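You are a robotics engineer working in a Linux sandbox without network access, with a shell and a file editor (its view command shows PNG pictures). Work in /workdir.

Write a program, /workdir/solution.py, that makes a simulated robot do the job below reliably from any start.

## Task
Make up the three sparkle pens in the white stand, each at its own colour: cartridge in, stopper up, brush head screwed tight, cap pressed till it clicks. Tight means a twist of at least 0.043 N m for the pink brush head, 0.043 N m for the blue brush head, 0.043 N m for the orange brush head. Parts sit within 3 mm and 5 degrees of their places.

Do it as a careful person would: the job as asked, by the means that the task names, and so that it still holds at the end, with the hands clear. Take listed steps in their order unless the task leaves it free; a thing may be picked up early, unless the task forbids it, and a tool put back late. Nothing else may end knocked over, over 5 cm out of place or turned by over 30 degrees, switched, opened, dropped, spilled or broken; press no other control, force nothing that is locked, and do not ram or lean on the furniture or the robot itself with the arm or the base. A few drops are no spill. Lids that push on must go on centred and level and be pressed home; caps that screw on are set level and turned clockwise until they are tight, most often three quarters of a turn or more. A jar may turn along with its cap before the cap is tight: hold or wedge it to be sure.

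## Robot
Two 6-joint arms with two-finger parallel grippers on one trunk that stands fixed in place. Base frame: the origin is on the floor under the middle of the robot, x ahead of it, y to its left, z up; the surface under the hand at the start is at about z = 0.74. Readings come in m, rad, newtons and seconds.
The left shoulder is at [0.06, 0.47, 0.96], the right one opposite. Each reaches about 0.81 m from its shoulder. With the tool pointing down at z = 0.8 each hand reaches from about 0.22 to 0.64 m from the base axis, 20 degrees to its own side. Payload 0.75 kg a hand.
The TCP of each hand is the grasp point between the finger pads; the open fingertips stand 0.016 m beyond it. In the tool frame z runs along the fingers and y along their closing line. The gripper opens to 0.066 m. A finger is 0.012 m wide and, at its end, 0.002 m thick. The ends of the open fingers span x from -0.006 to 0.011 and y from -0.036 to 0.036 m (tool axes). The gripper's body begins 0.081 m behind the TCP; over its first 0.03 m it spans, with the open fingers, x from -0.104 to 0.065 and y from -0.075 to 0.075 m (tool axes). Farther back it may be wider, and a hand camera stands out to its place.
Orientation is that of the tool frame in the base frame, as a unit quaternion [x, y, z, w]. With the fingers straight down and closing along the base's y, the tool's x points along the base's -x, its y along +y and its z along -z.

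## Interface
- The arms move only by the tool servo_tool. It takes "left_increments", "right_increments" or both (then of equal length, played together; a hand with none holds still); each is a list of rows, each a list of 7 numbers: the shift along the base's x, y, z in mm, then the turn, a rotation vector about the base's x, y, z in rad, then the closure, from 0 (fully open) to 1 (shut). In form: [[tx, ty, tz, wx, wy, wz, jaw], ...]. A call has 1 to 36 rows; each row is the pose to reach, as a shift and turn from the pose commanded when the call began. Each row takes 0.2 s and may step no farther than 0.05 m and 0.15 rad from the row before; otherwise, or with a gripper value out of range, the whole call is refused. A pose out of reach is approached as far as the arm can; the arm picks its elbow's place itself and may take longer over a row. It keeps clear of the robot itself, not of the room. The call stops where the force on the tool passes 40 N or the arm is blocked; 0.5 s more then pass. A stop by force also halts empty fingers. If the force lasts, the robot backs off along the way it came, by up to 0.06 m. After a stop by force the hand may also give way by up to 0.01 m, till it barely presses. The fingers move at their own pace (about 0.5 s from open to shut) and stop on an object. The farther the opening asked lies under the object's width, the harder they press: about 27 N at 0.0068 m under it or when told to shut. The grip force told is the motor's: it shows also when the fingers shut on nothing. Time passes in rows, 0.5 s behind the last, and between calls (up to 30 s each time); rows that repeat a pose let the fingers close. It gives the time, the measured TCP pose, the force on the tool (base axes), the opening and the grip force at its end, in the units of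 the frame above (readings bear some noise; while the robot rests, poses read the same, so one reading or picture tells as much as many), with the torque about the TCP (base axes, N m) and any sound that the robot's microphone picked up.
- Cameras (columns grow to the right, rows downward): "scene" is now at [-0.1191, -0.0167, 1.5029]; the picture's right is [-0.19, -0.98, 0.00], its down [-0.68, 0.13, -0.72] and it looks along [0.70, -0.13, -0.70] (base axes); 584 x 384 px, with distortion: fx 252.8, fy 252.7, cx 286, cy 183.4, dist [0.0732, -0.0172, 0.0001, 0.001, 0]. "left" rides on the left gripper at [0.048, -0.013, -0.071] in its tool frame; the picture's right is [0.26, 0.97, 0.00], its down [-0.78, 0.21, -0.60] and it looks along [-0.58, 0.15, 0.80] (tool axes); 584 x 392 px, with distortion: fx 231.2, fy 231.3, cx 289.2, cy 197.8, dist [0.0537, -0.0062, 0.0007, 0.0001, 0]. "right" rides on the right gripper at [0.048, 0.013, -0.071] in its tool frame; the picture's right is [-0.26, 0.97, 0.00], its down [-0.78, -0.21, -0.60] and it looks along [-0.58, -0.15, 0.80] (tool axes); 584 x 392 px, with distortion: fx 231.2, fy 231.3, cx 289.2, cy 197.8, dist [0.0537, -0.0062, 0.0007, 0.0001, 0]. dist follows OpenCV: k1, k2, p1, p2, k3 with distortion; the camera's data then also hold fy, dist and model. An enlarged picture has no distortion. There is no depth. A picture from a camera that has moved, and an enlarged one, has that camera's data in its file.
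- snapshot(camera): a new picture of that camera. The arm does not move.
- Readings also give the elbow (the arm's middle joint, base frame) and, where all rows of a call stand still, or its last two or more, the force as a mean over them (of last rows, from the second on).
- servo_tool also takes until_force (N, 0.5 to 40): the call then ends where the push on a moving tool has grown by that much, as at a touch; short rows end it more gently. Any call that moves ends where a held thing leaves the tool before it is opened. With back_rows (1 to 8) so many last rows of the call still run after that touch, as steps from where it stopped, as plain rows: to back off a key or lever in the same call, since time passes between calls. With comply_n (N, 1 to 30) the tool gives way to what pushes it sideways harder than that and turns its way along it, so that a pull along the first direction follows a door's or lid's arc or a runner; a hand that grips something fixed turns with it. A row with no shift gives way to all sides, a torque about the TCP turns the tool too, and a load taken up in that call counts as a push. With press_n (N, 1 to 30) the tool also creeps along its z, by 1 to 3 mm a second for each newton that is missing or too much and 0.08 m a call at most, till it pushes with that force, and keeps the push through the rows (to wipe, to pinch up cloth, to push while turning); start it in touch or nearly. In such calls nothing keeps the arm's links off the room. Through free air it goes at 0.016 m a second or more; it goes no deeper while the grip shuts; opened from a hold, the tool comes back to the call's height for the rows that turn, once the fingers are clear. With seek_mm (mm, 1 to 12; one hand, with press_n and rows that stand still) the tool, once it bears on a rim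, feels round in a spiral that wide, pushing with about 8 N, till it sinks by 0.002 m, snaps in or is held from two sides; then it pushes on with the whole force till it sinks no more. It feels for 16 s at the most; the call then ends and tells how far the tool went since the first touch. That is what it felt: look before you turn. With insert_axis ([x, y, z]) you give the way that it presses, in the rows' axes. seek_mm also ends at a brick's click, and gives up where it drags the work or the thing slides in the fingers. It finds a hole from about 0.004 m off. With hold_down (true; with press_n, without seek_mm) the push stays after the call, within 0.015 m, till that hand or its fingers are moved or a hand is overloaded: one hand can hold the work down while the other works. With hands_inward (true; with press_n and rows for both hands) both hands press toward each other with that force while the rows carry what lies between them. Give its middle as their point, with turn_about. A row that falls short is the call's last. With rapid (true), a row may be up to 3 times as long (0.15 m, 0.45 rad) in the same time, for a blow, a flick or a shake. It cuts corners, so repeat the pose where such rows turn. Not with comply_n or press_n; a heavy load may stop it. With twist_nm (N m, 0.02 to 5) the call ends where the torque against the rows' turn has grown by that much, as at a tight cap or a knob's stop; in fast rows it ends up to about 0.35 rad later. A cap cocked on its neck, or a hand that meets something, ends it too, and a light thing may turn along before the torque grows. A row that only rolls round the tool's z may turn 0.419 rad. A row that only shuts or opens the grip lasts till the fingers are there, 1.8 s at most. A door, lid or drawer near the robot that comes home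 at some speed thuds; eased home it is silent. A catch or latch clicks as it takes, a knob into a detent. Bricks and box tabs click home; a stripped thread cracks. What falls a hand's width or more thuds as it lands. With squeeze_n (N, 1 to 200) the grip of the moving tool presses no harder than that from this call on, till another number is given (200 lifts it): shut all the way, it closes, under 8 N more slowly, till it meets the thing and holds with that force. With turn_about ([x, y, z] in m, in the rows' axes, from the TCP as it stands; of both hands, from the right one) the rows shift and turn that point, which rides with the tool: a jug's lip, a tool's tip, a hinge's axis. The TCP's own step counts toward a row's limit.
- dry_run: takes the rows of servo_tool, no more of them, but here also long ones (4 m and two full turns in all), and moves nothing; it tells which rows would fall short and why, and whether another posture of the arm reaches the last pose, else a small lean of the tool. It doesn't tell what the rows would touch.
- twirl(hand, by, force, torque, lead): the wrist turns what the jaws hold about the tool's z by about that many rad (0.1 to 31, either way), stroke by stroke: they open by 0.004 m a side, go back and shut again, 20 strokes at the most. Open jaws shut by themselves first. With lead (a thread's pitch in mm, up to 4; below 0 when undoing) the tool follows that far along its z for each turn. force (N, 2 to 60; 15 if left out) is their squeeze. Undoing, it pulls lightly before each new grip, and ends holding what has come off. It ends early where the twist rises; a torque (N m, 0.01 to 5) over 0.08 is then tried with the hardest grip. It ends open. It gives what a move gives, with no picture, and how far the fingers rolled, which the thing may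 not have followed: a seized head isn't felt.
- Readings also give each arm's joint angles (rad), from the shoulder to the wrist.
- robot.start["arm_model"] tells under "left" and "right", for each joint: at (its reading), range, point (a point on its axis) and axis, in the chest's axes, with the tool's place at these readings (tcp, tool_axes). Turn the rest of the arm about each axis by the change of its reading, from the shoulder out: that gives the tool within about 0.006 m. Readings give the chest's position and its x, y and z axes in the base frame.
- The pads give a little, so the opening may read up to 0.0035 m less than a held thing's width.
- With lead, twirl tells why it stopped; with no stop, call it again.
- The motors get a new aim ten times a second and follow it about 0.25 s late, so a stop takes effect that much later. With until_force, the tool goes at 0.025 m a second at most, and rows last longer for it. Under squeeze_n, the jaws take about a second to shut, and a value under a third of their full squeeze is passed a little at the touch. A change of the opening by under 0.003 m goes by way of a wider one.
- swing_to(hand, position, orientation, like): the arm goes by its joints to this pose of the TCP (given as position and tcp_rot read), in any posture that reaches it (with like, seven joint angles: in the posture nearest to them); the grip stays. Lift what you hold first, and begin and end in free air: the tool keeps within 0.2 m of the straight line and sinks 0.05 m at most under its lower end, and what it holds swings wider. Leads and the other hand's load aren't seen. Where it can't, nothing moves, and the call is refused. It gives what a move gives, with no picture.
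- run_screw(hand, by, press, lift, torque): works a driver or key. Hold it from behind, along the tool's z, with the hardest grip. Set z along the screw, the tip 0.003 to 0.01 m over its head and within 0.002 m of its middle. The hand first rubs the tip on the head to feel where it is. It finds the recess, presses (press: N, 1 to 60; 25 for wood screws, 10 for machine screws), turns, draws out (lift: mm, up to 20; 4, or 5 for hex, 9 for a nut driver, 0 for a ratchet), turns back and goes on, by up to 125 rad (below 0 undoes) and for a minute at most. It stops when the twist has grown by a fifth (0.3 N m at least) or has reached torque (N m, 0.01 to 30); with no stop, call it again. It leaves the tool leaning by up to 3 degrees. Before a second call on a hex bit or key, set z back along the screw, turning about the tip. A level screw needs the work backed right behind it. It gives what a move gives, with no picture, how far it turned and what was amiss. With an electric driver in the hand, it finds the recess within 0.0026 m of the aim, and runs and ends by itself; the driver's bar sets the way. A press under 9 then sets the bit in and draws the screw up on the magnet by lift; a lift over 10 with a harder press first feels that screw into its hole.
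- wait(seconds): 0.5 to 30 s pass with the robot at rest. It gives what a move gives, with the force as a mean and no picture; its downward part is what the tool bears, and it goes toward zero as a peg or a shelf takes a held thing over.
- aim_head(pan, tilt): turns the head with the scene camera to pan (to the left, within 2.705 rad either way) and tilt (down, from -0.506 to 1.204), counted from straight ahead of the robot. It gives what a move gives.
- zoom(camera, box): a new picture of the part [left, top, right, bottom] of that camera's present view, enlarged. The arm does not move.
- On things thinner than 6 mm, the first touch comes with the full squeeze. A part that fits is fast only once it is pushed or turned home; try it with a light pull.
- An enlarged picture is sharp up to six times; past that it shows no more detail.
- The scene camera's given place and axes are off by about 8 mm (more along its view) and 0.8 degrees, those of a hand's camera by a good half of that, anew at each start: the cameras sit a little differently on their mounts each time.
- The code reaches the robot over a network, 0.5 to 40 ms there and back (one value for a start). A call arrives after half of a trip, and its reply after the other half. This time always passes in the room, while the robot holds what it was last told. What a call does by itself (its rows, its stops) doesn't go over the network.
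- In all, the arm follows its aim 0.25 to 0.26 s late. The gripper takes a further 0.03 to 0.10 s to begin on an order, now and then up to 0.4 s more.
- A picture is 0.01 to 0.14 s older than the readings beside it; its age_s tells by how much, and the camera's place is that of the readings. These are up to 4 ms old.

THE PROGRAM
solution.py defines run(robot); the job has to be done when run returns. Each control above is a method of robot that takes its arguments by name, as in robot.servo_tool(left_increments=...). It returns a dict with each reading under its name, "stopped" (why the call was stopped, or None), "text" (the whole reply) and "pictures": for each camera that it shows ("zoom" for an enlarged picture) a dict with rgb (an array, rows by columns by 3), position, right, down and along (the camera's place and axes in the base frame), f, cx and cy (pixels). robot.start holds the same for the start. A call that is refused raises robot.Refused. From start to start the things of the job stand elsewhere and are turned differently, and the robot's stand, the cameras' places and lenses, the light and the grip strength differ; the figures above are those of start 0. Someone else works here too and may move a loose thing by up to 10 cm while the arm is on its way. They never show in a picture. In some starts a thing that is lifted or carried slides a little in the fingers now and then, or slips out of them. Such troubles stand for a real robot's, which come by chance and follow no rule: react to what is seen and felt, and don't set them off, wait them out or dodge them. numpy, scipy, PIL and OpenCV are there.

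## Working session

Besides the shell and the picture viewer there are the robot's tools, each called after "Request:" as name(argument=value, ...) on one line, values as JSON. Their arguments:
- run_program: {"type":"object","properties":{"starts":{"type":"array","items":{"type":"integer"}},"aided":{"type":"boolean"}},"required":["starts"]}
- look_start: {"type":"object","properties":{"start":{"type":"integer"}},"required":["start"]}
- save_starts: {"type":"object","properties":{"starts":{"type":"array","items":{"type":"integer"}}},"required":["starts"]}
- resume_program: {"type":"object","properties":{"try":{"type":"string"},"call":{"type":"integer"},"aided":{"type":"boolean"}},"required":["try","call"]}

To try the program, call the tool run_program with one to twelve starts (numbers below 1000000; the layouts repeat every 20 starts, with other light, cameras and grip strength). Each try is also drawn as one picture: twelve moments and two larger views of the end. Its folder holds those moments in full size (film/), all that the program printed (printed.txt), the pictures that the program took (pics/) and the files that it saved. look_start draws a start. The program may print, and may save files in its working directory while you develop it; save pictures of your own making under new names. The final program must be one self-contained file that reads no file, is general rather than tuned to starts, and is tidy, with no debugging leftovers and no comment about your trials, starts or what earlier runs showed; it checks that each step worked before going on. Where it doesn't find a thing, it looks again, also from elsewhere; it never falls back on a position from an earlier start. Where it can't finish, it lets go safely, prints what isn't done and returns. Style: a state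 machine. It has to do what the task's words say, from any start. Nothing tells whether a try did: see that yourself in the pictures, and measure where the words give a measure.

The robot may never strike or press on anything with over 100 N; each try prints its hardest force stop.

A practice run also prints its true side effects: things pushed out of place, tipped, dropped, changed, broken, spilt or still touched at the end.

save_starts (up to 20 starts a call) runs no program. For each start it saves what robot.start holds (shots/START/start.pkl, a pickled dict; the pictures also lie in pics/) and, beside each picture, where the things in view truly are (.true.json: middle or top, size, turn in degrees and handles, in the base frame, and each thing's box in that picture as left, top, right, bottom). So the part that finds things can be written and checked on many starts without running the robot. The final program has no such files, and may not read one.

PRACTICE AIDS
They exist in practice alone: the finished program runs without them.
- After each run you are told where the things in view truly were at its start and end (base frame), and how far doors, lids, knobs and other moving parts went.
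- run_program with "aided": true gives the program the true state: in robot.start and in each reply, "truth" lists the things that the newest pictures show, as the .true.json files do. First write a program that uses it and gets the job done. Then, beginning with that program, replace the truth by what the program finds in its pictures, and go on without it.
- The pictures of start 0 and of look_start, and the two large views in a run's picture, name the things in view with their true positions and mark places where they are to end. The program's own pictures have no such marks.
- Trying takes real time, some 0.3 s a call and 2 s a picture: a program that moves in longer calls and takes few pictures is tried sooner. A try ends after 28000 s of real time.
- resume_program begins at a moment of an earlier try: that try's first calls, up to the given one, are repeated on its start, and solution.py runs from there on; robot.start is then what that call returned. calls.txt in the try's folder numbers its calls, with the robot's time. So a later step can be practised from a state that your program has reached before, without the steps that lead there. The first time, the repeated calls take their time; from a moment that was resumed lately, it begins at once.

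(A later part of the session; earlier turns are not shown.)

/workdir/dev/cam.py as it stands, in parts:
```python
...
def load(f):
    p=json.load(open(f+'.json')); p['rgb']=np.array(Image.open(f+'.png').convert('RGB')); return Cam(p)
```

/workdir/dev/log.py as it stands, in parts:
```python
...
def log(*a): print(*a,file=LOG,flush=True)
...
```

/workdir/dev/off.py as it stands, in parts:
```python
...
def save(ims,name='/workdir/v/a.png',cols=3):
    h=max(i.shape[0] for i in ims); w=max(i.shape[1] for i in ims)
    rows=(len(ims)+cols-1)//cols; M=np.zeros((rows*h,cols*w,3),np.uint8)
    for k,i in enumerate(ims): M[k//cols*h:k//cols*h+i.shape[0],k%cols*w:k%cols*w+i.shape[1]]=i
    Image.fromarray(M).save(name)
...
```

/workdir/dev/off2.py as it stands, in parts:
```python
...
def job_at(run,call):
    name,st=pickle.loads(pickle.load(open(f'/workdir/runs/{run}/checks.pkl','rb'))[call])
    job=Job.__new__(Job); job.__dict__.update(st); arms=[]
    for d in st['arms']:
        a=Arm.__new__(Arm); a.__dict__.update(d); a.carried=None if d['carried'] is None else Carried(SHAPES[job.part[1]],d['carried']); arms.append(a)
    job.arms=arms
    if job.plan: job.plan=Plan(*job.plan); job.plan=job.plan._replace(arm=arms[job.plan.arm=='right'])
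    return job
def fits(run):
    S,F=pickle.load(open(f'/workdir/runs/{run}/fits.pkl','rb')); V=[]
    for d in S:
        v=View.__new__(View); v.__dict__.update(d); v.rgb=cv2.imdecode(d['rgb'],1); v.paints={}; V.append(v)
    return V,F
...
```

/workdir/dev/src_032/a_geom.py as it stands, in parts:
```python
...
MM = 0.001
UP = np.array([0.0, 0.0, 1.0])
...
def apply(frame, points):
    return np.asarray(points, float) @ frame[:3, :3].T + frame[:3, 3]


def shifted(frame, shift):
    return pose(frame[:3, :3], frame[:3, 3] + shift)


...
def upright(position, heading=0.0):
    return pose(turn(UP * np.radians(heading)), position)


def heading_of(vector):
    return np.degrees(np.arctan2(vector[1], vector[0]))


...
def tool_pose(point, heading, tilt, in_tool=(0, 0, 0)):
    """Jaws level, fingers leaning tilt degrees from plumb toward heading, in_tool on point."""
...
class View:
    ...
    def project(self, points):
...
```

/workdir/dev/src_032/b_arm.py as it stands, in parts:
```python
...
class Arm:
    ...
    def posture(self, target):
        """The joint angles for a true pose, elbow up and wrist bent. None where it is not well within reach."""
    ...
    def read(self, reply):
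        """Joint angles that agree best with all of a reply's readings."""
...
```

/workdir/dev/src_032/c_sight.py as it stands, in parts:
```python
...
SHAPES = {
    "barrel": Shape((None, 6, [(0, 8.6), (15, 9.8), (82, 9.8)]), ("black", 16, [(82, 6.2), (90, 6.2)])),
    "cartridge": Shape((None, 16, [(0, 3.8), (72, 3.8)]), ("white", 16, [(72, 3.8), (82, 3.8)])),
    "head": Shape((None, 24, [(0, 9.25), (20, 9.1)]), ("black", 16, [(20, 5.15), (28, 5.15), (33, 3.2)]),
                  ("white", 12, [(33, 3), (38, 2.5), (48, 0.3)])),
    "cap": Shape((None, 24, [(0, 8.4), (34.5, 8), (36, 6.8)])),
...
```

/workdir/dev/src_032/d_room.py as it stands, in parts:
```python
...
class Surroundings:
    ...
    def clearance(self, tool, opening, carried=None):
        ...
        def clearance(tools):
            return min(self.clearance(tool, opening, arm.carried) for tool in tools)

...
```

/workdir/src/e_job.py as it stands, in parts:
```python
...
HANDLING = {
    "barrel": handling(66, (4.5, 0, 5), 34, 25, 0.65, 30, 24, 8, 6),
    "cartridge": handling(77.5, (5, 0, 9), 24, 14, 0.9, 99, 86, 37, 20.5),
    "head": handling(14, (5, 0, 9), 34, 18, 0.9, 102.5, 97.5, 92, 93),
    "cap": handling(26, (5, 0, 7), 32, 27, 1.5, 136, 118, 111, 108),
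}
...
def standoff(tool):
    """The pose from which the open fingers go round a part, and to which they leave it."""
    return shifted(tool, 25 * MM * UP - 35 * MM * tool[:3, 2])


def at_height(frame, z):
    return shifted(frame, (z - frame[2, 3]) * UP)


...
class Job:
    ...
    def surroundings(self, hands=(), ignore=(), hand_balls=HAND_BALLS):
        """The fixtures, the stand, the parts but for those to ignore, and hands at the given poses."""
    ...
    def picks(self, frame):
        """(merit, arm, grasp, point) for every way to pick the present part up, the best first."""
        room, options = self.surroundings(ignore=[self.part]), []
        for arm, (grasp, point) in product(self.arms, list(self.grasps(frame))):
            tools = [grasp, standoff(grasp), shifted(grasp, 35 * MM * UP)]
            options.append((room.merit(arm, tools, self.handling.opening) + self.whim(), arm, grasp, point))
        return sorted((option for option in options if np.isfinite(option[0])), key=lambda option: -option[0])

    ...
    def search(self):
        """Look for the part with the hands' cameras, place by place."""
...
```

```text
truly, parts that move: red mailer right front ear turns from 90 (shut) to 0 (open) degrees: -0 at the start, -0 to -0 on the way, -0 at the end; red mailer right inner wall turns from 90 (shut) to 0 (open) degrees: 0 at the start, 0 to 0 on the way, 0 at the end; red mailer right wall top turns from 90 (shut) to 0 (open) degrees: 0 at the start, 0 to 0 on the way, 0 at the end; red mailer right outer wall turns from 90 (shut) to 0 (open) degrees: -0 at the start, -0 to -0 on the way, -0 at the end; red mailer front wall turns from 90 (shut) to 0 (open) degrees: 0 at the start, 0 to 0 on the way, 0 at the end
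orange barrel: in place
blue barrel: in place
pink barrel: in place
orange cartridge: in place
blue cartridge: in place
pink cartridge: in place
pink head: in place
blue head: neither hand can take it
blue head: neither hand can take it
blue head: neither hand can take it
blue head: neither hand can take it
blue head: neither hand can take it
blue head: neither hand can take it
blue head: neither hand can take it
blue head: neither hand can take it
orange head: in place
pink cap: in place
orange cap: in place
Not done: blue head, blue cap

start 32: the program ran to its end; ended at 1945 s after 1593 calls; force stops 0; side effects: none; picture: runs/033_start32/film.png
truly, at the start (base frame, m): pink pen barrel middle [0.52, 0.13, 0.797], turned -90.0 degrees; pink ink cartridge middle [0.39, 0.075, 0.793], turned -90.0 degrees; blue pen barrel middle [0.52, 0.075, 0.797], turned -76.0 degrees; blue ink cartridge middle [0.39, 0.185, 0.793], turned -90.0 degrees; orange pen barrel middle [0.52, 0.185, 0.797], turned -110.0 degrees; orange ink cartridge middle [0.39, 0.13, 0.793], turned -90.0 degrees; pink brush head middle [0.544, -0.323, 0.776], turned -143.0 degrees; pink brush cap middle [0.39, -0.29, 0.77], turned -90.0 degrees; blue brush head middle [0.437, -0.234, 0.776], turned 80.0 degrees; blue brush cap middle [0.336, -0.372, 0.77], turned -174.0 degrees; orange brush head middle [0.562, -0.278, 0.776], turned -102.0 degrees; orange brush cap middle [0.381, -0.188, 0.77], turned 159.0 degrees; black project board middle [0.45, -0.08, 0.756], turned -90.0 degrees; pen stand middle [0.49, -0.08, 0.767], turned -90.0 degrees; address label middle [0.575, 0.36, 0.815], turned -90.0 degrees; red mailer right inner wall middle [0.41, 0.422, 0.741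], turned to 0.0 degrees (shut 90.0, open 0.0)
truly, at the end (base frame, m): pink pen barrel middle [0.49, -0.03, 0.803], turned -150.0 degrees; blue pen barrel middle [0.49, -0.08, 0.803], turned -150.0 degrees; orange pen barrel middle [0.49, -0.13, 0.803], turned -90.0 degrees; pink brush head middle [0.49, -0.03, 0.864], turned 35.0 degrees; pink brush cap middle [0.49, -0.03, 0.878], turned 133.0 degrees; blue brush head middle [0.49, -0.08, 0.864], turned -88.0 degrees; blue brush cap middle [0.49, -0.08, 0.878], turned 62.0 degrees; orange brush head middle [0.49, -0.13, 0.864], turned 164.0 degrees; orange brush cap middle [0.49, -0.13, 0.878], turned -171.0 degrees; red mailer front wall middle [0.324, 0.61, 0.741], turned to 0.0 degrees (shut 90.0, open 0.0); red mailer right front ear middle [0.325, 0.495, 0.741], turned to -0.0 degrees (shut 90.0, open 0.0); red mailer middle [0.41, 0.61, 0.741], turned -90.0 degrees; red mailer right outer wall middle [0.41, 0.487, 0.741], turned to -0.0 degrees (shut 90.0, open 0.0); red mailer left front ear middle [0.325, 0.725, 0.741], turned to -0.0 degrees (shut 90.0, open 0.0); red mailer right wall top middle [0.41, 0.454, 0.741], turned to 0.0 degrees (shut 90.0, open 0.0); red mailer right inner wall middle [0.41, 0.422, 0.741], turned to 0.0 degrees (shut 90.0, open 0.0)
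truly, parts that move: red mailer right inner wall turns from 90 (shut) to 0 (open) degrees: 0 at the start, 0 to 0 on the way, 0 at the end; red mailer front wall turns from 90 (shut) to 0 (open) degrees: 0 at the start, 0 to 0 on the way, 0 at the end; red mailer right front ear turns from 90 (shut) to 0 (open) degrees: -0 at the start, -0 to -0 on the way, -0 at the end; red mailer right outer wall turns from 90 (shut) to 0 (open) degrees: -0 at the start, -0 to -0 on the way, -0 at the end; red mailer right wall top turns from 90 (shut) to 0 (open) degrees: 0 at the start, 0 to 0 on the way, 0 at the end; red mailer left front ear turns from 90 (shut) to 0 (open) degrees: -0 at the start, -0 to -0 on the way, -0 at the end
orange barrel: in place
blue barrel: in place
pink barrel: in place
orange cartridge: in place
blue cartridge: in place
pink cartridge: in place
pink head: in place
blue head: in place
orange head: in place
pink cap: in place
blue cap: in place
orange cap: in place
All three pens are made up.

start 33: the program ran to its end; ended at 1851 s after 1483 calls; force stops 0; side effects: none; picture: runs/033_start33/film.png
truly, at the start (base frame, m): pink pen barrel middle [0.47, 0.28, 0.797], turned -90.0 degrees; pink ink cartridge middle [0.34, 0.225, 0.793], turned -90.0 degrees; blue pen barrel middle [0.47, 0.225, 0.797], turned -76.0 degrees; blue ink cartridge middle [0.34, 0.335, 0.793], turned -90.0 degrees; orange pen barrel middle [0.47, 0.335, 0.797], turned -110.0 degrees; orange ink cartridge middle [0.34, 0.28, 0.793], turned -90.0 degrees; pink brush head middle [0.54, -0.185, 0.776], turned 24.0 degrees; pink brush cap middle [0.317, -0.118, 0.77], turned 48.0 degrees; blue brush head middle [0.39, -0.071, 0.776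], turned -151.0 degrees; blue brush cap middle [0.291, -0.191, 0.77], turned 27.0 degrees; orange brush head middle [0.445, -0.123, 0.776], turned -109.0 degrees; orange brush cap middle [0.372, -0.027, 0.77], turned 49.0 degrees; pen stand middle [0.44, 0.07, 0.767], turned -90.0 degrees; black project board middle [0.4, 0.07, 0.756], turned -90.0 degrees; address label middle [0.526, 0.51, 0.815], turned -90.0 degrees; label feeder middle [0.566, 0.51, 0.777], turned -90.0 degrees
truly, at the end (base frame, m): pink pen barrel middle [0.44, 0.12, 0.803], turned -150.0 degrees; blue pen barrel middle [0.44, 0.07, 0.803], turned -150.0 degrees; orange pen barrel middle [0.44, 0.02, 0.803], turned -152.0 degrees; pink brush head middle [0.44, 0.12, 0.864], turned -96.0 degrees; pink brush cap middle [0.44, 0.12, 0.878], turned 64.0 degrees; blue brush head middle [0.44, 0.07, 0.864], turned -44.0 degrees; blue brush cap middle [0.44, 0.07, 0.878], turned -177.0 degrees; orange brush head middle [0.44, 0.02, 0.864], turned 129.0 degrees; orange brush cap middle [0.44, 0.02, 0.878], turned 81.0 degrees; red mailer right inner wall middle [0.36, 0.572, 0.741], turned to 0.0 degrees (shut 90.0, open 0.0); address label middle [0.526, 0.51, 0.815], turned -90.0 degrees; red mailer right wall top middle [0.36, 0.604, 0.741], turned to 0.0 degrees (shut 90.0, open 0.0); red mailer right front ear middle [0.275, 0.645, 0.741], turned to -0.0 degrees (shut 90.0, open 0.0); red mailer right outer wall middle [0.36, 0.637, 0.741], turned to -0.0 degrees (shut 90.0, open 0.0); red mailer right back ear middle [0.445, 0.645, 0.741], turned to 0.0 degrees (shut 90.0, open 0.0); red mailer front wall middle [0.274, 0.76, 0.741], turned to 0.0 degrees (shut 90.0, open 0.0)
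truly, parts that move: red mailer right inner wall turns from 90 (shut) to 0 (open) degrees: 0 at the start, 0 to 0 on the way, 0 at the end; red mailer right wall top turns from 90 (shut) to 0 (open) degrees: 0 at the start, 0 to 0 on the way, 0 at the end; red mailer right front ear turns from 90 (shut) to 0 (open) degrees: -0 at the start, -0 to -0 on the way, -0 at the end; red mailer right outer wall turns from 90 (shut) to 0 (open) degrees: -0 at the start, -0 to -0 on the way, -0 at the end; red mailer right back ear turns from 90 (shut) to 0 (open) degrees: 0 at the start, 0 to 0 on the way, 0 at the end; red mailer front wall turns from 90 (shut) to 0 (open) degrees: 0 at the start, 0 to 0 on the way, 0 at the end
orange barrel: in place
blue barrel: in place
pink barrel: in place
orange cartridge: in place
blue cartridge: in place
pink cartridge: in place
pink head: in place
blue head: in place
orange head: in place
pink cap: in place
blue cap: in place
orange cap: in place
All three pens are made up.

start 34: the program ran to its end; ended at 1894 s after 1519 calls; force stops 0; side effects: none; picture: runs/033_start34/film.png
truly, at the start (base frame, m): pink pen barrel middle [0.52, 0.28, 0.797], turned -90.0 degrees; pink ink cartridge middle [0.39, 0.225, 0.793], turned -90.0 degrees; blue pen barrel middle [0.52, 0.225, 0.797], turned -76.0 degrees; blue ink cartridge middle [0.39, 0.335, 0.793], turned -90.0 degrees; orange pen barrel middle [0.52, 0.335, 0.797], turned -110.0 degrees; orange ink cartridge middle [0.39, 0.28, 0.793], turned -90.0 degrees; pink brush head middle [0.432, -0.252, 0.776], turned 63.0 degrees; pink brush cap middle [0.306, -0.139, 0.77], turned 108.0 degrees; blue brush head middle [0.406, -0.102, 0.776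], turned 10.0 degrees; blue brush cap middle [0.319, -0.198, 0.77], turned -45.0 degrees; orange brush head middle [0.436, -0.161, 0.776], turned -146.0 degrees; orange brush cap middle [0.346, -0.099, 0.77], turned 25.0 degrees; black project board middle [0.45, 0.07, 0.756], turned -90.0 degrees; pen stand middle [0.49, 0.07, 0.767], turned -90.0 degrees
truly, at the end (base frame, m): pink pen barrel middle [0.49, 0.12, 0.803], turned -151.0 degrees; blue pen barrel middle [0.49, 0.07, 0.803], turned -150.0 degrees; orange pen barrel middle [0.489, 0.02, 0.803], turned -151.0 degrees; pink brush head middle [0.49, 0.12, 0.864], turned -139.0 degrees; pink brush cap middle [0.49, 0.12, 0.878], turned 122.0 degrees; blue brush head middle [0.49, 0.07, 0.864], turned -126.0 degrees; blue brush cap middle [0.49, 0.07, 0.878], turned 149.0 degrees; orange brush head middle [0.489, 0.02, 0.864], turned -88.0 degrees; orange brush cap middle [0.489, 0.02, 0.878], turned 63.0 degrees; red mailer right front ear middle [0.325, 0.645, 0.741], turned to -0.0 degrees (shut 90.0, open 0.0); red mailer right inner wall middle [0.41, 0.572, 0.741], turned to 0.0 degrees (shut 90.0, open 0.0); red mailer right wall top middle [0.41, 0.604, 0.741], turned to 0.0 degrees (shut 90.0, open 0.0); red mailer right outer wall middle [0.41, 0.637, 0.741], turned to -0.0 degrees (shut 90.0, open 0.0); address label middle [0.576, 0.51, 0.815], turned -90.0 degrees; red mailer front wall middle [0.324, 0.76, 0.741], turned to 0.0 degrees (shut 90.0, open 0.0); red mailer right back ear middle [0.495, 0.645, 0.741], turned to 0.0 degrees (shut 90.0, open 0.0)
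truly, parts that move: red mailer right front ear turns from 90 (shut) to 0 (open) degrees: -0 at the start, -0 to -0 on the way, -0 at the end; red mailer right inner wall turns from 90 (shut) to 0 (open) degrees: 0 at the start, 0 to 0 on the way, 0 at the end; red mailer right wall top turns from 90 (shut) to 0 (open) degrees: 0 at the start, 0 to 0 on the way, 0 at the end; red mailer right outer wall turns from 90 (shut) to 0 (open) degrees: -0 at the start, -0 to -0 on the way, -0 at the end; red mailer front wall turns from 90 (shut) to 0 (open) degrees: 0 at the start, 0 to 0 on the way, 0 at the end; red mailer right back ear turns from 90 (shut) to 0 (open) degrees: 0 at the start, 0 to 0 on the way, 0 at the end
orange barrel: in place
blue barrel: in place
pink barrel: in place
orange cartridge: in place
blue cartridge: in place
pink cartridge: in place
pink head: in place
blue head: in place
orange head: in place
pink cap: in place
blue cap: in place
orange cap: in place
All three pens are made up.

start 36: the program ran to its end; ended at 1812 s after 1464 calls; force stops 0; side effects: none; picture: runs/033_start36/film.png
truly, at the start (base frame, m): pink pen barrel middle [0.47, 0.18, 0.797], turned -90.0 degrees; pink ink cartridge middle [0.34, 0.125, 0.793], turned -90.0 degrees; blue pen barrel middle [0.47, 0.125, 0.797], turned -76.0 degrees; blue ink cartridge middle [0.34, 0.235, 0.793], turned -90.0 degrees; orange pen barrel middle [0.47, 0.235, 0.797], turned -110.0 degrees; orange ink cartridge middle [0.34, 0.18, 0.793], turned -90.0 degrees; pink brush head middle [0.524, -0.301, 0.776], turned -32.0 degrees; pink brush cap middle [0.396, -0.243, 0.77], turned -53.0 degrees; blue brush head middle [0.438, -0.194, 0.776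], turned 28.0 degrees; blue brush cap middle [0.284, -0.281, 0.77], turned -177.0 degrees; orange brush head middle [0.517, -0.246, 0.776], turned 83.0 degrees; orange brush cap middle [0.302, -0.135, 0.77], turned -48.0 degrees; pen stand middle [0.44, -0.03, 0.767], turned -90.0 degrees; black project board middle [0.4, -0.03, 0.756], turned -90.0 degrees; sparkle pen leaflet middle [0.706, -0.11, 0.873], turned -88.0 degrees
truly, at the end (base frame, m): pink pen barrel middle [0.44, 0.02, 0.803], turned -90.0 degrees; blue pen barrel middle [0.44, -0.031, 0.803], turned -150.0 degrees; orange pen barrel middle [0.44, -0.081, 0.803], turned -30.0 degrees; pink brush head middle [0.44, 0.02, 0.864], turned -178.0 degrees; pink brush cap middle [0.44, 0.02, 0.878], turned 171.0 degrees; blue brush head middle [0.44, -0.031, 0.864], turned -94.0 degrees; blue brush cap middle [0.44, -0.031, 0.878], turned 31.0 degrees; orange brush head middle [0.44, -0.081, 0.864], turned -86.0 degrees; orange brush cap middle [0.44, -0.081, 0.878], turned 147.0 degrees; red mailer right front ear middle [0.275, 0.545, 0.741], turned to -0.0 degrees (shut 90.0, open 0.0); red mailer right outer wall middle [0.36, 0.537, 0.741], turned to -0.0 degrees (shut 90.0, open 0.0); red mailer right wall top middle [0.36, 0.504, 0.741], turned to 0.0 degrees (shut 90.0, open 0.0); red mailer front wall middle [0.274, 0.66, 0.741], turned to 0.0 degrees (shut 90.0, open 0.0); red mailer right inner wall middle [0.36, 0.472, 0.741], turned to 0.0 degrees (shut 90.0, open 0.0); red mailer middle [0.36, 0.66, 0.741], turned -90.0 degrees; red mailer right back ear middle [0.445, 0.545, 0.741], turned to 0.0 degrees (shut 90.0, open 0.0)
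truly, parts that move: red mailer right front ear turns from 90 (shut) to 0 (open) degrees: -0 at the start, -0 to -0 on the way, -0 at the end; red mailer right outer wall turns from 90 (shut) to 0 (open) degrees: -0 at the start, -0 to -0 on the way, -0 at the end; red mailer right wall top turns from 90 (shut) to 0 (open) degrees: 0 at the start, 0 to 0 on the way, 0 at the end; red mailer right inner wall turns from 90 (shut) to 0 (open) degrees: 0 at the start, 0 to 0 on the way, 0 at the end; red mailer front wall turns from 90 (shut) to 0 (open) degrees: 0 at the start, 0 to 0 on the way, 0 at the end; red mailer right back ear turns from 90 (shut) to 0 (open) degrees: 0 at the start, 0 to 0 on the way, 0 at the end
orange barrel: in place
blue barrel: in place
pink barrel: in place
orange cartridge: in place
blue cartridge: in place
pink cartridge: in place
pink head: in place
blue head: in place
orange head: in place
pink cap: in place
blue cap: in place
orange cap: in place
All three pens are made up.

start 37: the program ran to its end; ended at 1900 s after 1512 calls; force stops 0; side effects: none; picture: runs/033_start37/film.png
truly, at the start (base frame, m): pink pen barrel middle [0.47, 0.23, 0.797], turned -90.0 degrees; pink ink cartridge middle [0.34, 0.175, 0.793], turned -90.0 degrees; blue pen barrel middle [0.47, 0.175, 0.797], turned -76.0 degrees; blue ink cartridge middle [0.34, 0.285, 0.793], turned -90.0 degrees; orange pen barrel middle [0.47, 0.285, 0.797], turned -110.0 degrees; orange ink cartridge middle [0.34, 0.23, 0.793], turned -90.0 degrees; pink brush head middle [0.412, -0.286, 0.776], turned 27.0 degrees; pink brush cap middle [0.285, -0.134, 0.77], turned -119.0 degrees; blue brush head middle [0.485, -0.109, 0.776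], turned -80.0 degrees; blue brush cap middle [0.363, -0.233, 0.77], turned -108.0 degrees; orange brush head middle [0.507, -0.159, 0.776], turned -28.0 degrees; orange brush cap middle [0.304, -0.067, 0.77], turned 117.0 degrees; pen stand middle [0.44, 0.02, 0.767], turned -90.0 degrees; black project board middle [0.4, 0.02, 0.756], turned -90.0 degrees
truly, at the end (base frame, m): pink pen barrel middle [0.44, 0.07, 0.803], turned -90.0 degrees; blue pen barrel middle [0.44, 0.02, 0.803], turned -150.0 degrees; orange pen barrel middle [0.44, -0.03, 0.803], turned -91.0 degrees; pink brush head middle [0.44, 0.07, 0.864], turned 88.0 degrees; pink brush cap middle [0.44, 0.07, 0.878], turned 120.0 degrees; blue brush head middle [0.44, 0.02, 0.864], turned 103.0 degrees; blue brush cap middle [0.44, 0.02, 0.878], turned 116.0 degrees; orange brush head middle [0.44, -0.03, 0.864], turned 168.0 degrees; orange brush cap middle [0.44, -0.03, 0.878], turned 57.0 degrees; red mailer right front ear middle [0.275, 0.595, 0.741], turned to -0.0 degrees (shut 90.0, open 0.0); red mailer right wall top middle [0.36, 0.554, 0.741], turned to 0.0 degrees (shut 90.0, open 0.0); red mailer right outer wall middle [0.36, 0.587, 0.741], turned to -0.0 degrees (shut 90.0, open 0.0); red mailer right inner wall middle [0.36, 0.522, 0.741], turned to 0.0 degrees (shut 90.0, open 0.0); address label middle [0.526, 0.46, 0.815], turned -90.0 degrees; red mailer right back ear middle [0.445, 0.595, 0.741], turned to 0.0 degrees (shut 90.0, open 0.0); red mailer front wall middle [0.274, 0.71, 0.741], turned to 0.0 degrees (shut 90.0, open 0.0)
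truly, parts that move: red mailer right front ear turns from 90 (shut) to 0 (open) degrees: -0 at the start, -0 to -0 on the way, -0 at the end; red mailer right wall top turns from 90 (shut) to 0 (open) degrees: 0 at the start, 0 to 0 on the way, 0 at the end; red mailer right outer wall turns from 90 (shut) to 0 (open) degrees: -0 at the start, -0 to -0 on the way, -0 at the end; red mailer right inner wall turns from 90 (shut) to 0 (open) degrees: 0 at the start, 0 to 0 on the way, 0 at the end; red mailer right back ear turns from 90 (shut) to 0 (open) degrees: 0 at the start, 0 to 0 on the way, 0 at the end; red mailer front wall turns from 90 (shut) to 0 (open) degrees: 0 at the start, 0 to 0 on the way, 0 at the end
orange barrel: in place
blue barrel: in place
pink barrel: in place
orange cartridge: in place
blue cartridge: in place
pink cartridge: in place
pink head: in place
blue head: in place
orange head: in place
pink cap: in place
blue cap: in place
orange cap: in place
All three pens are made up.
```

```bash
cd /workdir; for s in 40 24 25 46 28 29 31 32 33 34 36 37; do echo -n "== $s: "; grep -E "^\[" runs/033_start$s/log.txt | awk '{print $4}' | sort | uniq -c | grep -E "align|approach|examine|insert|pick|put_aside|recover|search|inspect" | tr -s ' ' | tr '\n' ' '; grep -c "snap" runs/033_start$s/log.txt; grep -E "EXC|!!" runs/033_start$s/log.txt | grep -v "stops so far\|heard: snap" | cut -c1-160| sort | uniq -c; done; grep -A3 "choose_grasp ('blue', 'head')" runs/033_start31/log.txt | head -8; grep -B3 -m1 "choose_grasp ('blue', 'head')" runs/033_start31/log.txt | cut -c1-260
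cat > dev/t22.py <<'EOF'
exec(open('/workdir/dev/off2.py').read())
def tl(t): return f"h{heading_of(np.cross(t[:3,1],UP)):.0f} t{np.degrees(np.arccos(-t[2,2]))*np.sign(np.cross(t[:3,1],UP)@t[:3,2]):.0f}"
run='033_start31'; J=pickle.load(open(f'/workdir/runs/{run}/checks.pkl','rb'))
c=[c for c in sorted(J) if pickle.loads(J[c])[0] in('recover','survey') and pickle.loads(J[c])[1]['part']==('blue','head')][0]
job=job_at(run,c); f=job.loose[job.part]; print(c,f[:3,3],job.stand[:3,3]); room=job.surroundings(ignore=[job.part]); how=job.handling
for arm in job.arms:
  print(arm.side)
  for tilt in range(-10,71,10):
    row=''
    for h in range(-180,180,15):
        g=tool_pose(apply(f,how.height*UP),h,tilt,how.point); tools=[g,standoff(g),shifted(g,35*MM*UP)]
        ok=all(arm.posture(t) is not None for t in tools); cl=min(room.clearance(t,how.opening) for t in tools)
        row+=f'{cl/MM:4.0f}{" " if ok else "x"}'
    print(f'{tilt:3d}',row)
print('   ',''.join(f'{h:4d} ' for h in range(-180,180,15)))
V,F=fits(run); import re
k=[int(x) for x in re.findall(r'pano shot (\d+)',open(f'/workdir/runs/{run}/log.txt').read())][8]; v=V[k]; im=v.rgb.copy()
for p in v.project(job.fixtures[:,:3]): cv2.circle(im,tuple(map(int,p)),1,(0,255,0),-1)
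Image.fromarray(im).save('/workdir/v/a.png')
EOF
python3 dev/t22.py
```

```text
== 40:  12 align  12 approach  3 examine  12 insert  15 inspect  12 pick 3
== 24:  12 align  12 approach  3 examine  12 insert  15 inspect  12 pick 3
== 25:  12 align  12 approach  4 examine  12 insert  15 inspect  12 pick  1 search 3
== 46:  12 align  12 approach  4 examine  12 insert  15 inspect  12 pick 3
== 28:  12 align  12 approach  3 examine  12 insert  15 inspect  12 pick 3
== 29:  12 align  12 approach  3 examine  12 insert  15 inspect  12 pick 3
== 31:  10 align  10 approach  11 examine  10 insert  12 inspect  10 pick  8 recover  8 search 2
      8    EXC Trouble('neither hand can take it')
== 32:  12 align  13 approach  4 examine  12 insert  15 inspect  13 pick  1 put_aside 3
== 33:  12 align  12 approach  3 examine  12 insert  15 inspect  12 pick 3
== 34:  12 align  12 approach  3 examine  12 insert  15 inspect  12 pick 3
== 36:  12 align  12 approach  3 examine  12 insert  15 inspect  12 pick 3
== 37:  12 align  12 approach  3 examine  12 insert  15 inspect  12 pick 3
[760 t=951 r=1012] choose_grasp ('blue', 'head')
   EXC Trouble('neither hand can take it')
[760 t=951 r=1013] recover ('blue', 'head')
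[762 t=957 r=1015] survey ('blue', 'head')
--
[807 t=1023 r=1080] choose_grasp ('blue', 'head')
   EXC Trouble('neither hand can take it')
[807 t=1023 r=1081] recover ('blue', 'head')
   fit#40 refine [555.8  32.  752. ] ax[-0.1  0.2] h0.0 d[-0.8 -0.5  0. ] share 0.81 len 156
   fit#41 refine [555.8  32.  752. ] ax[-0.1  0.2] h0.0 d[-0.3 -0.3  0. ] share 0.81 len 156
   fit#42 refine [555.8  32.  752. ] ax[-0.1  0.2] h0.0 d[-0.1 -0.4  0. ] share 0.81 len 156
[760 t=951 r=1012] choose_grasp ('blue', 'head')
760 [0.56 0.03 0.75] [0.49 0.07 0.78]
left
-10   -9x  -9x -19x -13x -14x -22x -20x -17x  -7x   0x   2x   3x   8x   4x   1x -12x -12x -15x -15x -19x -22x -23x  -9x -10x
  0    0x   0x  -7x -13x -12x -15x -19x -19x -16x  -6x  -1x  -7x  -5x  -5x  -9x -13x -12x -16x -19x -19x -16x  -8x   0x   0x
 10   11x   6x   2x -12x -12x -15x -15x -19x -22x -19x -11x -14x -16x -14x -19x -13x -16x -22x -20x -16x  -5x   0x   2x   5x
 20   12x   7x   3x  -1x -12x -15x -24x -15x -22x -29x -22x -17x -21x -21x -19x -20x -29x -23x -18x  -9x  -1x   1x   3x   5x
 30    9x   5x   3x   1x  -7x -15x -24x -31  -22  -27  -32  -30  -26x -30x -29x -31x -28x -19x -11x  -1x  -1x   1x   4x   5x
 40  -22x -21x -15x  -1x   0x -10x -24x -34  -35  -27  -29  -35  -33  -30x -33x -31x -22x -12x  -5x  -1x  -0x  -2x -16x -21x
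 50  -22x -25x -25x -19x   1x  -3x -24x -29  -32  -29x -29x -34  -28  -20x -26x -21x -14x -11x  -7x  -1x  -0x -20x -24x -22x
 60  -22x -25x -25x -25x  -9x  -8x -24x -28  -26  -31x -25  -28  -23  -17x -19x -13x -12x -11x  -7x  -0x -10x -25x -24x -24x
 70  -22x -26x -26x -24x -24x -17x -24x -25  -19  -25x -29  -22  -18x -18x -18x -18x -15x -15x -15x -15x -23x -25x -24x -25x
right
-10   -9x  -9x -19x -13x -14x -22x -20x -17x  -7x   0x   2x   3x   8x   4x   1x -12x -12x -15x -15x -19x -22x -23x  -9x -10x
  0    0x   0x  -7x -13x -12x -15x -19x -19x -16x  -6x  -1x  -7x  -5x  -5x  -9x -13x -12x -16x -19x -19x -16x  -8x   0x   0x
 10   11x   6x   2x -12x -12x -15x -15x -19x -22x -19x -11x -14x -16x -14x -19x -13x -16x -22x -20x -16x  -5x   0x   2x   5x
 20   12x   7x   3x  -1x -12x -15x -24x -15x -22x -29x -22x -17x -21x -21x -19x -20x -29x -23x -18x  -9x  -1x   1x   3x   5x
 30    9x   5x   3x   1x  -7x -15x -24x -31x -22x -27x -32x -30x -26x -30x -29x -31x -28x -19x -11x  -1x  -1x   1x   4x   5x
 40  -22x -21x -15x  -1x   0x -10x -24x -34x -35x -27x -29x -35x -33x -30x -33x -31  -22  -12x  -5x  -1x  -0x  -2x -16x -21x
 50  -22x -25x -25x -19x   1x  -3x -24x -29x -32x -29x -29x -34x -28x -20x -26  -21x -14x -11x  -7x  -1x  -0x -20x -24x -22x
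 60  -22x -25x -25x -25x  -9x  -8x -24x -28x -26x -31x -25x -28x -23x -17x -19  -13x -12x -11x  -7x  -0x -10x -25x -24x -24x
 70  -22x -26x -26x -24x -24x -17x -24x -25x -19x -25x -29x -22x -18x -18x -18  -18x -15  -15x -15x -15x -23x -25x -24x -25x
    -180 -165 -150 -135 -120 -105  -90  -75  -60  -45  -30  -15    0   15   30   45   60   75   90  105  120  135  150  165 
```

View /workdir/v/a.png

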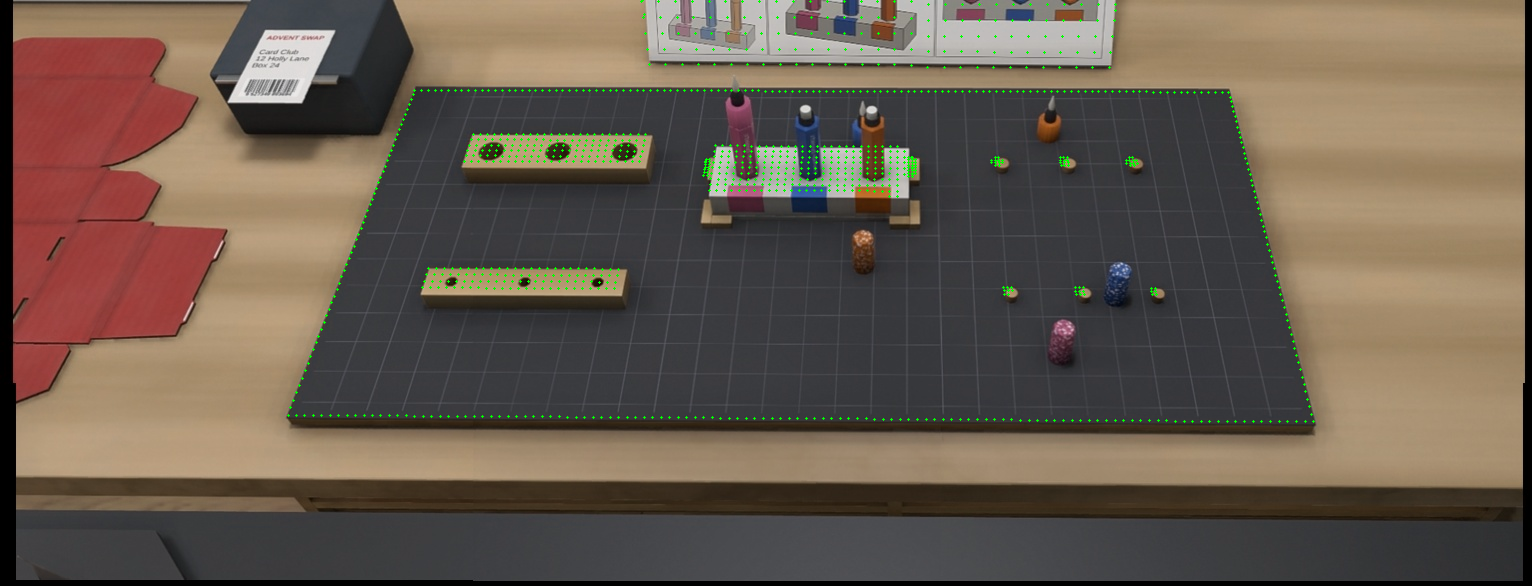

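```bash
cd /workdir && cat > dev/t23.py <<'EOF'
import re,glob,numpy as np,sys
for f in sorted(glob.glob('/workdir/runs/03[2-9]_*/log.txt')+glob.glob('/workdir/runs/029_*/log.txt')):
    last={}; part=None; out=[]
    for l in open(f):
        m=re.match(r"\[(\d+) t=(\d+).*\] (\w+) (.*)",l)
        if m: part=m.group(4); st=m.group(3); call=m.group(1)
        if 'stock True' in l:
            cur={n:(int(x),int(y),L) for n,x,y,L in re.findall(r'(\w{4})\((-?\d+),(-?\d+)(L-?\d+)?\)',l)}
            for n in cur:
                if n in last and (np.hypot(cur[n][0]-last[n][0],cur[n][1]-last[n][1])>6 or bool(cur[n][2])!=bool(last[n][2])): out.append(f'{call}:{n} {last[n]}->{cur[n]}')
            last.update(cur)
        m=re.search(r'(measure_hold|refine|measure_place) .* d\[(.*?)\] share ([\d.]+)',l)
        if m:
            d=np.array(m.group(2).split(),float)
            if np.linalg.norm(d)>4.5 and (st!='examine'): out.append(f'{call} {part} {st} {m.group(1)} {d} {m.group(3)}')
    print(f.split('/')[-2]); [print('    ',o) for o in out]
EOF
python3 dev/t23.py; grep -v "stock\|pano\|stops so far" runs/033_start32/log.txt | grep -B14 -A14 "put_aside" | cut -c1-150
```

```text
029_start26
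     526 ('orange', 'cartridge') align measure_hold [0.6 1.8 4.2] 0.81
     622 ('blue', 'cartridge') align measure_hold [0.4 0.9 5.1] 0.54
029_start35
     403 ('orange', 'cartridge') align measure_hold [-0.  -1.6  5.2] 0.69
     517 ('blue', 'cartridge') align measure_hold [ 0.1 -0.2  4.6] 0.51
     594 ('pink', 'cartridge') align measure_hold [-0.5 -1.5  4.6] 0.76
029_start38
032_start21
     44:ohea (587, -135, '')->(574, -132, '')
032_start22
032_start23
     322 ('orange', 'cartridge') align measure_hold [-0.1  0.7  6. ] 0.60
     472 ('pink', 'cartridge') align measure_hold [ 0.2 -0.3  5.2] 0.77
032_start27
032_start30
032_start58
     325 ('pink', 'barrel') align measure_hold [ 2.7 -6.9  1.4] 0.65
     982 ('blue', 'head') align measure_hold [1.1 1.2 4.4] 0.61
033_start24
     408 ('blue', 'cartridge') approach refine [-4.2 -1.7  0. ] 0.53
033_start25
033_start28
033_start29
     46:obar (262, 262, 'L90')->(562, 292, '')
     46:ocap (599, 307, '')->(375, -102, '')
033_start31
     297 ('orange', 'cartridge') align measure_hold [ 1.5 -1.1  4.9] 0.81
033_start32
     314 ('pink', 'barrel') align measure_hold [ 1.8 -2.8  3.1] 0.68
033_start33
     759 ('blue', 'head') align measure_hold [0.2 0.3 6.7] 0.65
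033_start34
     317 ('orange', 'cartridge') align measure_hold [ 0.6 -0.8  5. ] 0.77
     391 ('blue', 'cartridge') align measure_hold [-2.2  2.2  3.3] 0.55
     535 ('pink', 'head') align measure_hold [-1.  -2.1  5.6] 0.62
033_start36
     337 ('orange', 'cartridge') align measure_hold [ 0.7 -2.7  3.6] 0.59
033_start37
     86 ('orange', 'barrel') align measure_hold [-0.2 -0.6  5.1] 0.75
     449 ('blue', 'cartridge') align measure_hold [-0.4 -0.2  4.8] 0.58
     599 ('pink', 'head') align measure_hold [-0.7 -1.5  5. ] 0.64
033_start40
     309 ('orange', 'cartridge') align measure_hold [ 2.9 -2.4  4. ] 0.81
033_start46
     50:bcap (355, -300, 'L-86')->(358, -335, 'L94')
     126:bcap (358, -335, 'L94')->(355, -299, 'L-86')
     442:bcap (355, -300, 'L-86')->(358, -335, 'L94')
     760:bcap (358, -335, 'L94')->(355, -299, 'L-86')
     1048:bcap (355, -299, 'L-86')->(358, -335, 'L94')
     1250:bcap (358, -335, 'L94')->(355, -299, 'L-86')
   fit#4 refine [515.8 171.3 751.9] ax[ 0.2 -0.3] h37.7 d[ 0.5 -0.5 -0.1] share 0.71 len 177
   fit#5 refine [515.8 171.2 751.9] ax[ 0.1 -0.3] h38.3 d[ 0.5 -0.6 -0.1] share 0.72 len 179
   fit#6 refine [515.1 172.2 752. ] ax[ 0.2 -0.5] h-13.5 d[-0.7  0.9 -0. ] share 0.72 len 176
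   fit#7 refine [515.8 171.3 751.9] ax[ 0.2 -0.3] h37.6 d[ 0.   0.  -0.1] share 0.71 len 177
   fit#8 refine [515.1 172.1 751.9] ax[ 0.4 -0.6] h44.8 d[-0.6  0.9 -0.1] share 0.73 len 179
[74 t=83 r=104] choose_grasp ('orange', 'barrel')
   plan 28.9 left h-15 t15 -> h-15 t15 aside=True
[74 t=83 r=117] approach ('orange', 'barrel')
   fit#9 refine [514.1 171.4 752. ] ax[ 0.5 -0.5] h44.4 d[-1.  -0.7  0. ] share 0.66 len 63
[79 t=98 r=127] pick ('orange', 'barrel')
   settle True n0 miss[ 0.9  0.4 -0.9] rot[0.2 0.  0.1]
   lower True n6 miss[ 0.7  0.8 -0.5] F[0.3, -1.0, 2.6]
   settle True n0 miss[ 0.7  0.8 -0.5] rot[ 0.7  0.8 -0.8]
   shut 16.3 24.8N
[91 t=110 r=140] put_aside ('orange', 'barrel')
   settle True n3 miss[-0.   0.7 -1.5] rot[ 0.4  0.4 -0.7]
   lower True n5 miss[ 0.2 -0.   0.3] F[-0.1, -0.4, 1.5]
[102 t=124 r=155] examine ('orange', 'barrel')
   fit#10 refine [382.6 -32.1 752. ] ax[ 0.1 -0.4] h45.1 d[ 0.5 -0.7 -0. ] share 0.79 len 191
   fit#11 refine [382.6 -32.2 752. ] ax[ 0.1 -0.4] h45.6 d[ 0.5 -0.7 -0. ] share 0.79 len 191
   fit#12 refine [382.2 -31.8 752. ] ax[ 0.3 -0.5] h101.0 d[ 0.1 -0.4 -0. ] share 0.75 len 178
   fit#13 refine [382.8 -32.4 752. ] ax[ 0.  -0.2] h-14.5 d[-0.1  0.4 -0. ] share 0.80 len 191
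   fit#14 refine [382.4 -32.1 752. ] ax[ 0.  -0.3] h40.4 d[-0.5  0.7 -0. ] share 0.75 len 180
   fit#15 refine [382.6 -32.2 752. ] ax[ 0.1 -0.2] h42.8 d[-0.3  0.6 -0. ] share 0.77 len 182
   fit#16 refine [382.7 -32.4 752. ] ax[ 0.  -0.2] h-14.5 d[ 1.2 -1.  -0. ] share 0.80 len 191
   fit#17 refine [383.2 -33.2 752. ] ax[ 0.1 -0.1] h4.3 d[ 1.7 -1.9 -0. ] share 0.58 len 139
   fit#18 refine [382.5 -32.2 752. ] ax[ 0.1 -0.2] h42.5 d[ 1.  -0.8 -0. ] share 0.76 len 182
[111 t=140 r=173] choose_grasp ('orange', 'barrel')
   plan 28.9 right h45 t25 -> h59 t25 aside=False
```

```bash
cd /workdir && cat > dev/t24.py <<'EOF'
exec(open('/workdir/dev/off2.py').read())
from copy import copy
def tl(t): return f"h{heading_of(np.cross(t[:3,1],UP)):.0f} t{np.degrees(np.arccos(-t[2,2]))*np.sign(np.cross(t[:3,1],UP)@t[:3,2]):.0f}"
for run in sorted(os.path.basename(p) for p in glob.glob('/workdir/runs/03[23]_*'))+['029_start35']:
    J=pickle.load(open(f'/workdir/runs/{run}/checks.pkl','rb'))
    c=[c for c in sorted(J) if pickle.loads(J[c])[0]=='examine'][0]; job=job_at(run,c); out=[]
    for part,f in job.loose.items():
        if SHAPES[part[1]].long: continue
        job.part=part; fut=copy(job); fut.mounted={}
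        for col,s in job.sockets.items():
            for k in ('barrel','head'): fut.mounted[col,k]=at_height(upright(apply(job.stand,s)),HANDLING[k].seat)
        a,b=job.picks(f),fut.picks(f); m=lambda p: p[0][0] if p else -99
        out.append(f'{part[0][0]}{part[1][0]} {m(a):.0f}/{m(b):.0f}'+(f' [{a[0][1].side} {tl(a[0][2])}]' if a and m(b)<m(a)-2 else ''))
    print(run,int(run.split('start')[1])%20,' | '.join(out),flush=True)
EOF
time python3 dev/t24.py
```

```text
032_start21 1 pc 15/15 | ph 14/14 | bc 14/14 | bh 15/15 | oc 15/15 | oh 12/12
032_start22 2 pc 14/14 | ph 14/14 | bc 14/14 | bh 14/15 | oc 15/15 | oh 11/11
032_start23 3 pc 14/14 | ph 14/14 | bc 14/14 | bh 14/13 | oc 14/14 | oh 15/15
032_start27 7 pc 14/14 | ph 14/14 | bc 14/14 | bh 9/9 | oc 14/14 | oh 14/14
032_start30 10 pc 14/14 | ph 14/14 | bc 14/14 | bh 15/15 | oc 14/14 | oh 15/15
032_start58 18 pc 12/12 | ph 15/15 | bc 14/14 | bh 14/11 [right h90 t15] | oc 14/14 | oh 10/10
033_start24 4 pc 14/14 | ph 14/14 | bc 14/14 | bh 11/10 | oc 14/14 | oh 15/15
033_start25 5 pc 13/13 | ph 14/14 | bc 13/13 | bh 14/14 | oc 14/14 | oh 14/14
033_start28 8 pc 14/14 | ph 12/12 | bc 14/14 | bh 15/15 | oc 15/12 [right h60 t15] | oh 14/14
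033_start29 9 pc 14/14 | ph 14/14 | bc 14/14 | bh 14/14 | oc 15/15 | oh 12/12
033_start31 11 pc 15/15 | ph 15/15 | bc 14/14 | bh -99/-99 | oc 15/15 | oh 15/15
033_start32 12 pc 14/14 | ph 14/14 | bc 14/14 | bh 14/14 | oc 14/14 | oh 14/15
033_start33 13 pc 15/15 | ph 13/13 | bc 14/14 | bh 15/14 | oc 15/14 | oh 14/14
033_start34 14 pc 14/14 | ph 14/14 | bc 14/14 | bh 13/13 | oc 15/15 | oh 14/14
033_start36 16 pc 14/14 | ph 15/15 | bc 14/14 | bh 14/14 | oc 15/15 | oh 15/15
033_start37 17 pc 13/13 | ph 14/14 | bc 13/13 | bh 13/14 | oc 15/15 | oh 15/15
033_start40 0 pc 14/14 | ph 14/14 | bc 14/14 | bh 13/14 | oc 15/15 | oh 15/15
033_start46 6 pc 14/14 | ph 14/14 | bc 10/10 | bh 15/15 | oc 15/15 | oh 11/11
029_start35 15 pc 14/14 | ph 13/13 | bc 13/13 | bh 14/14 | oc 14/14 | oh 14/14
real	4m38.902s
user	2m43.758s
sys	0m0.666s
```

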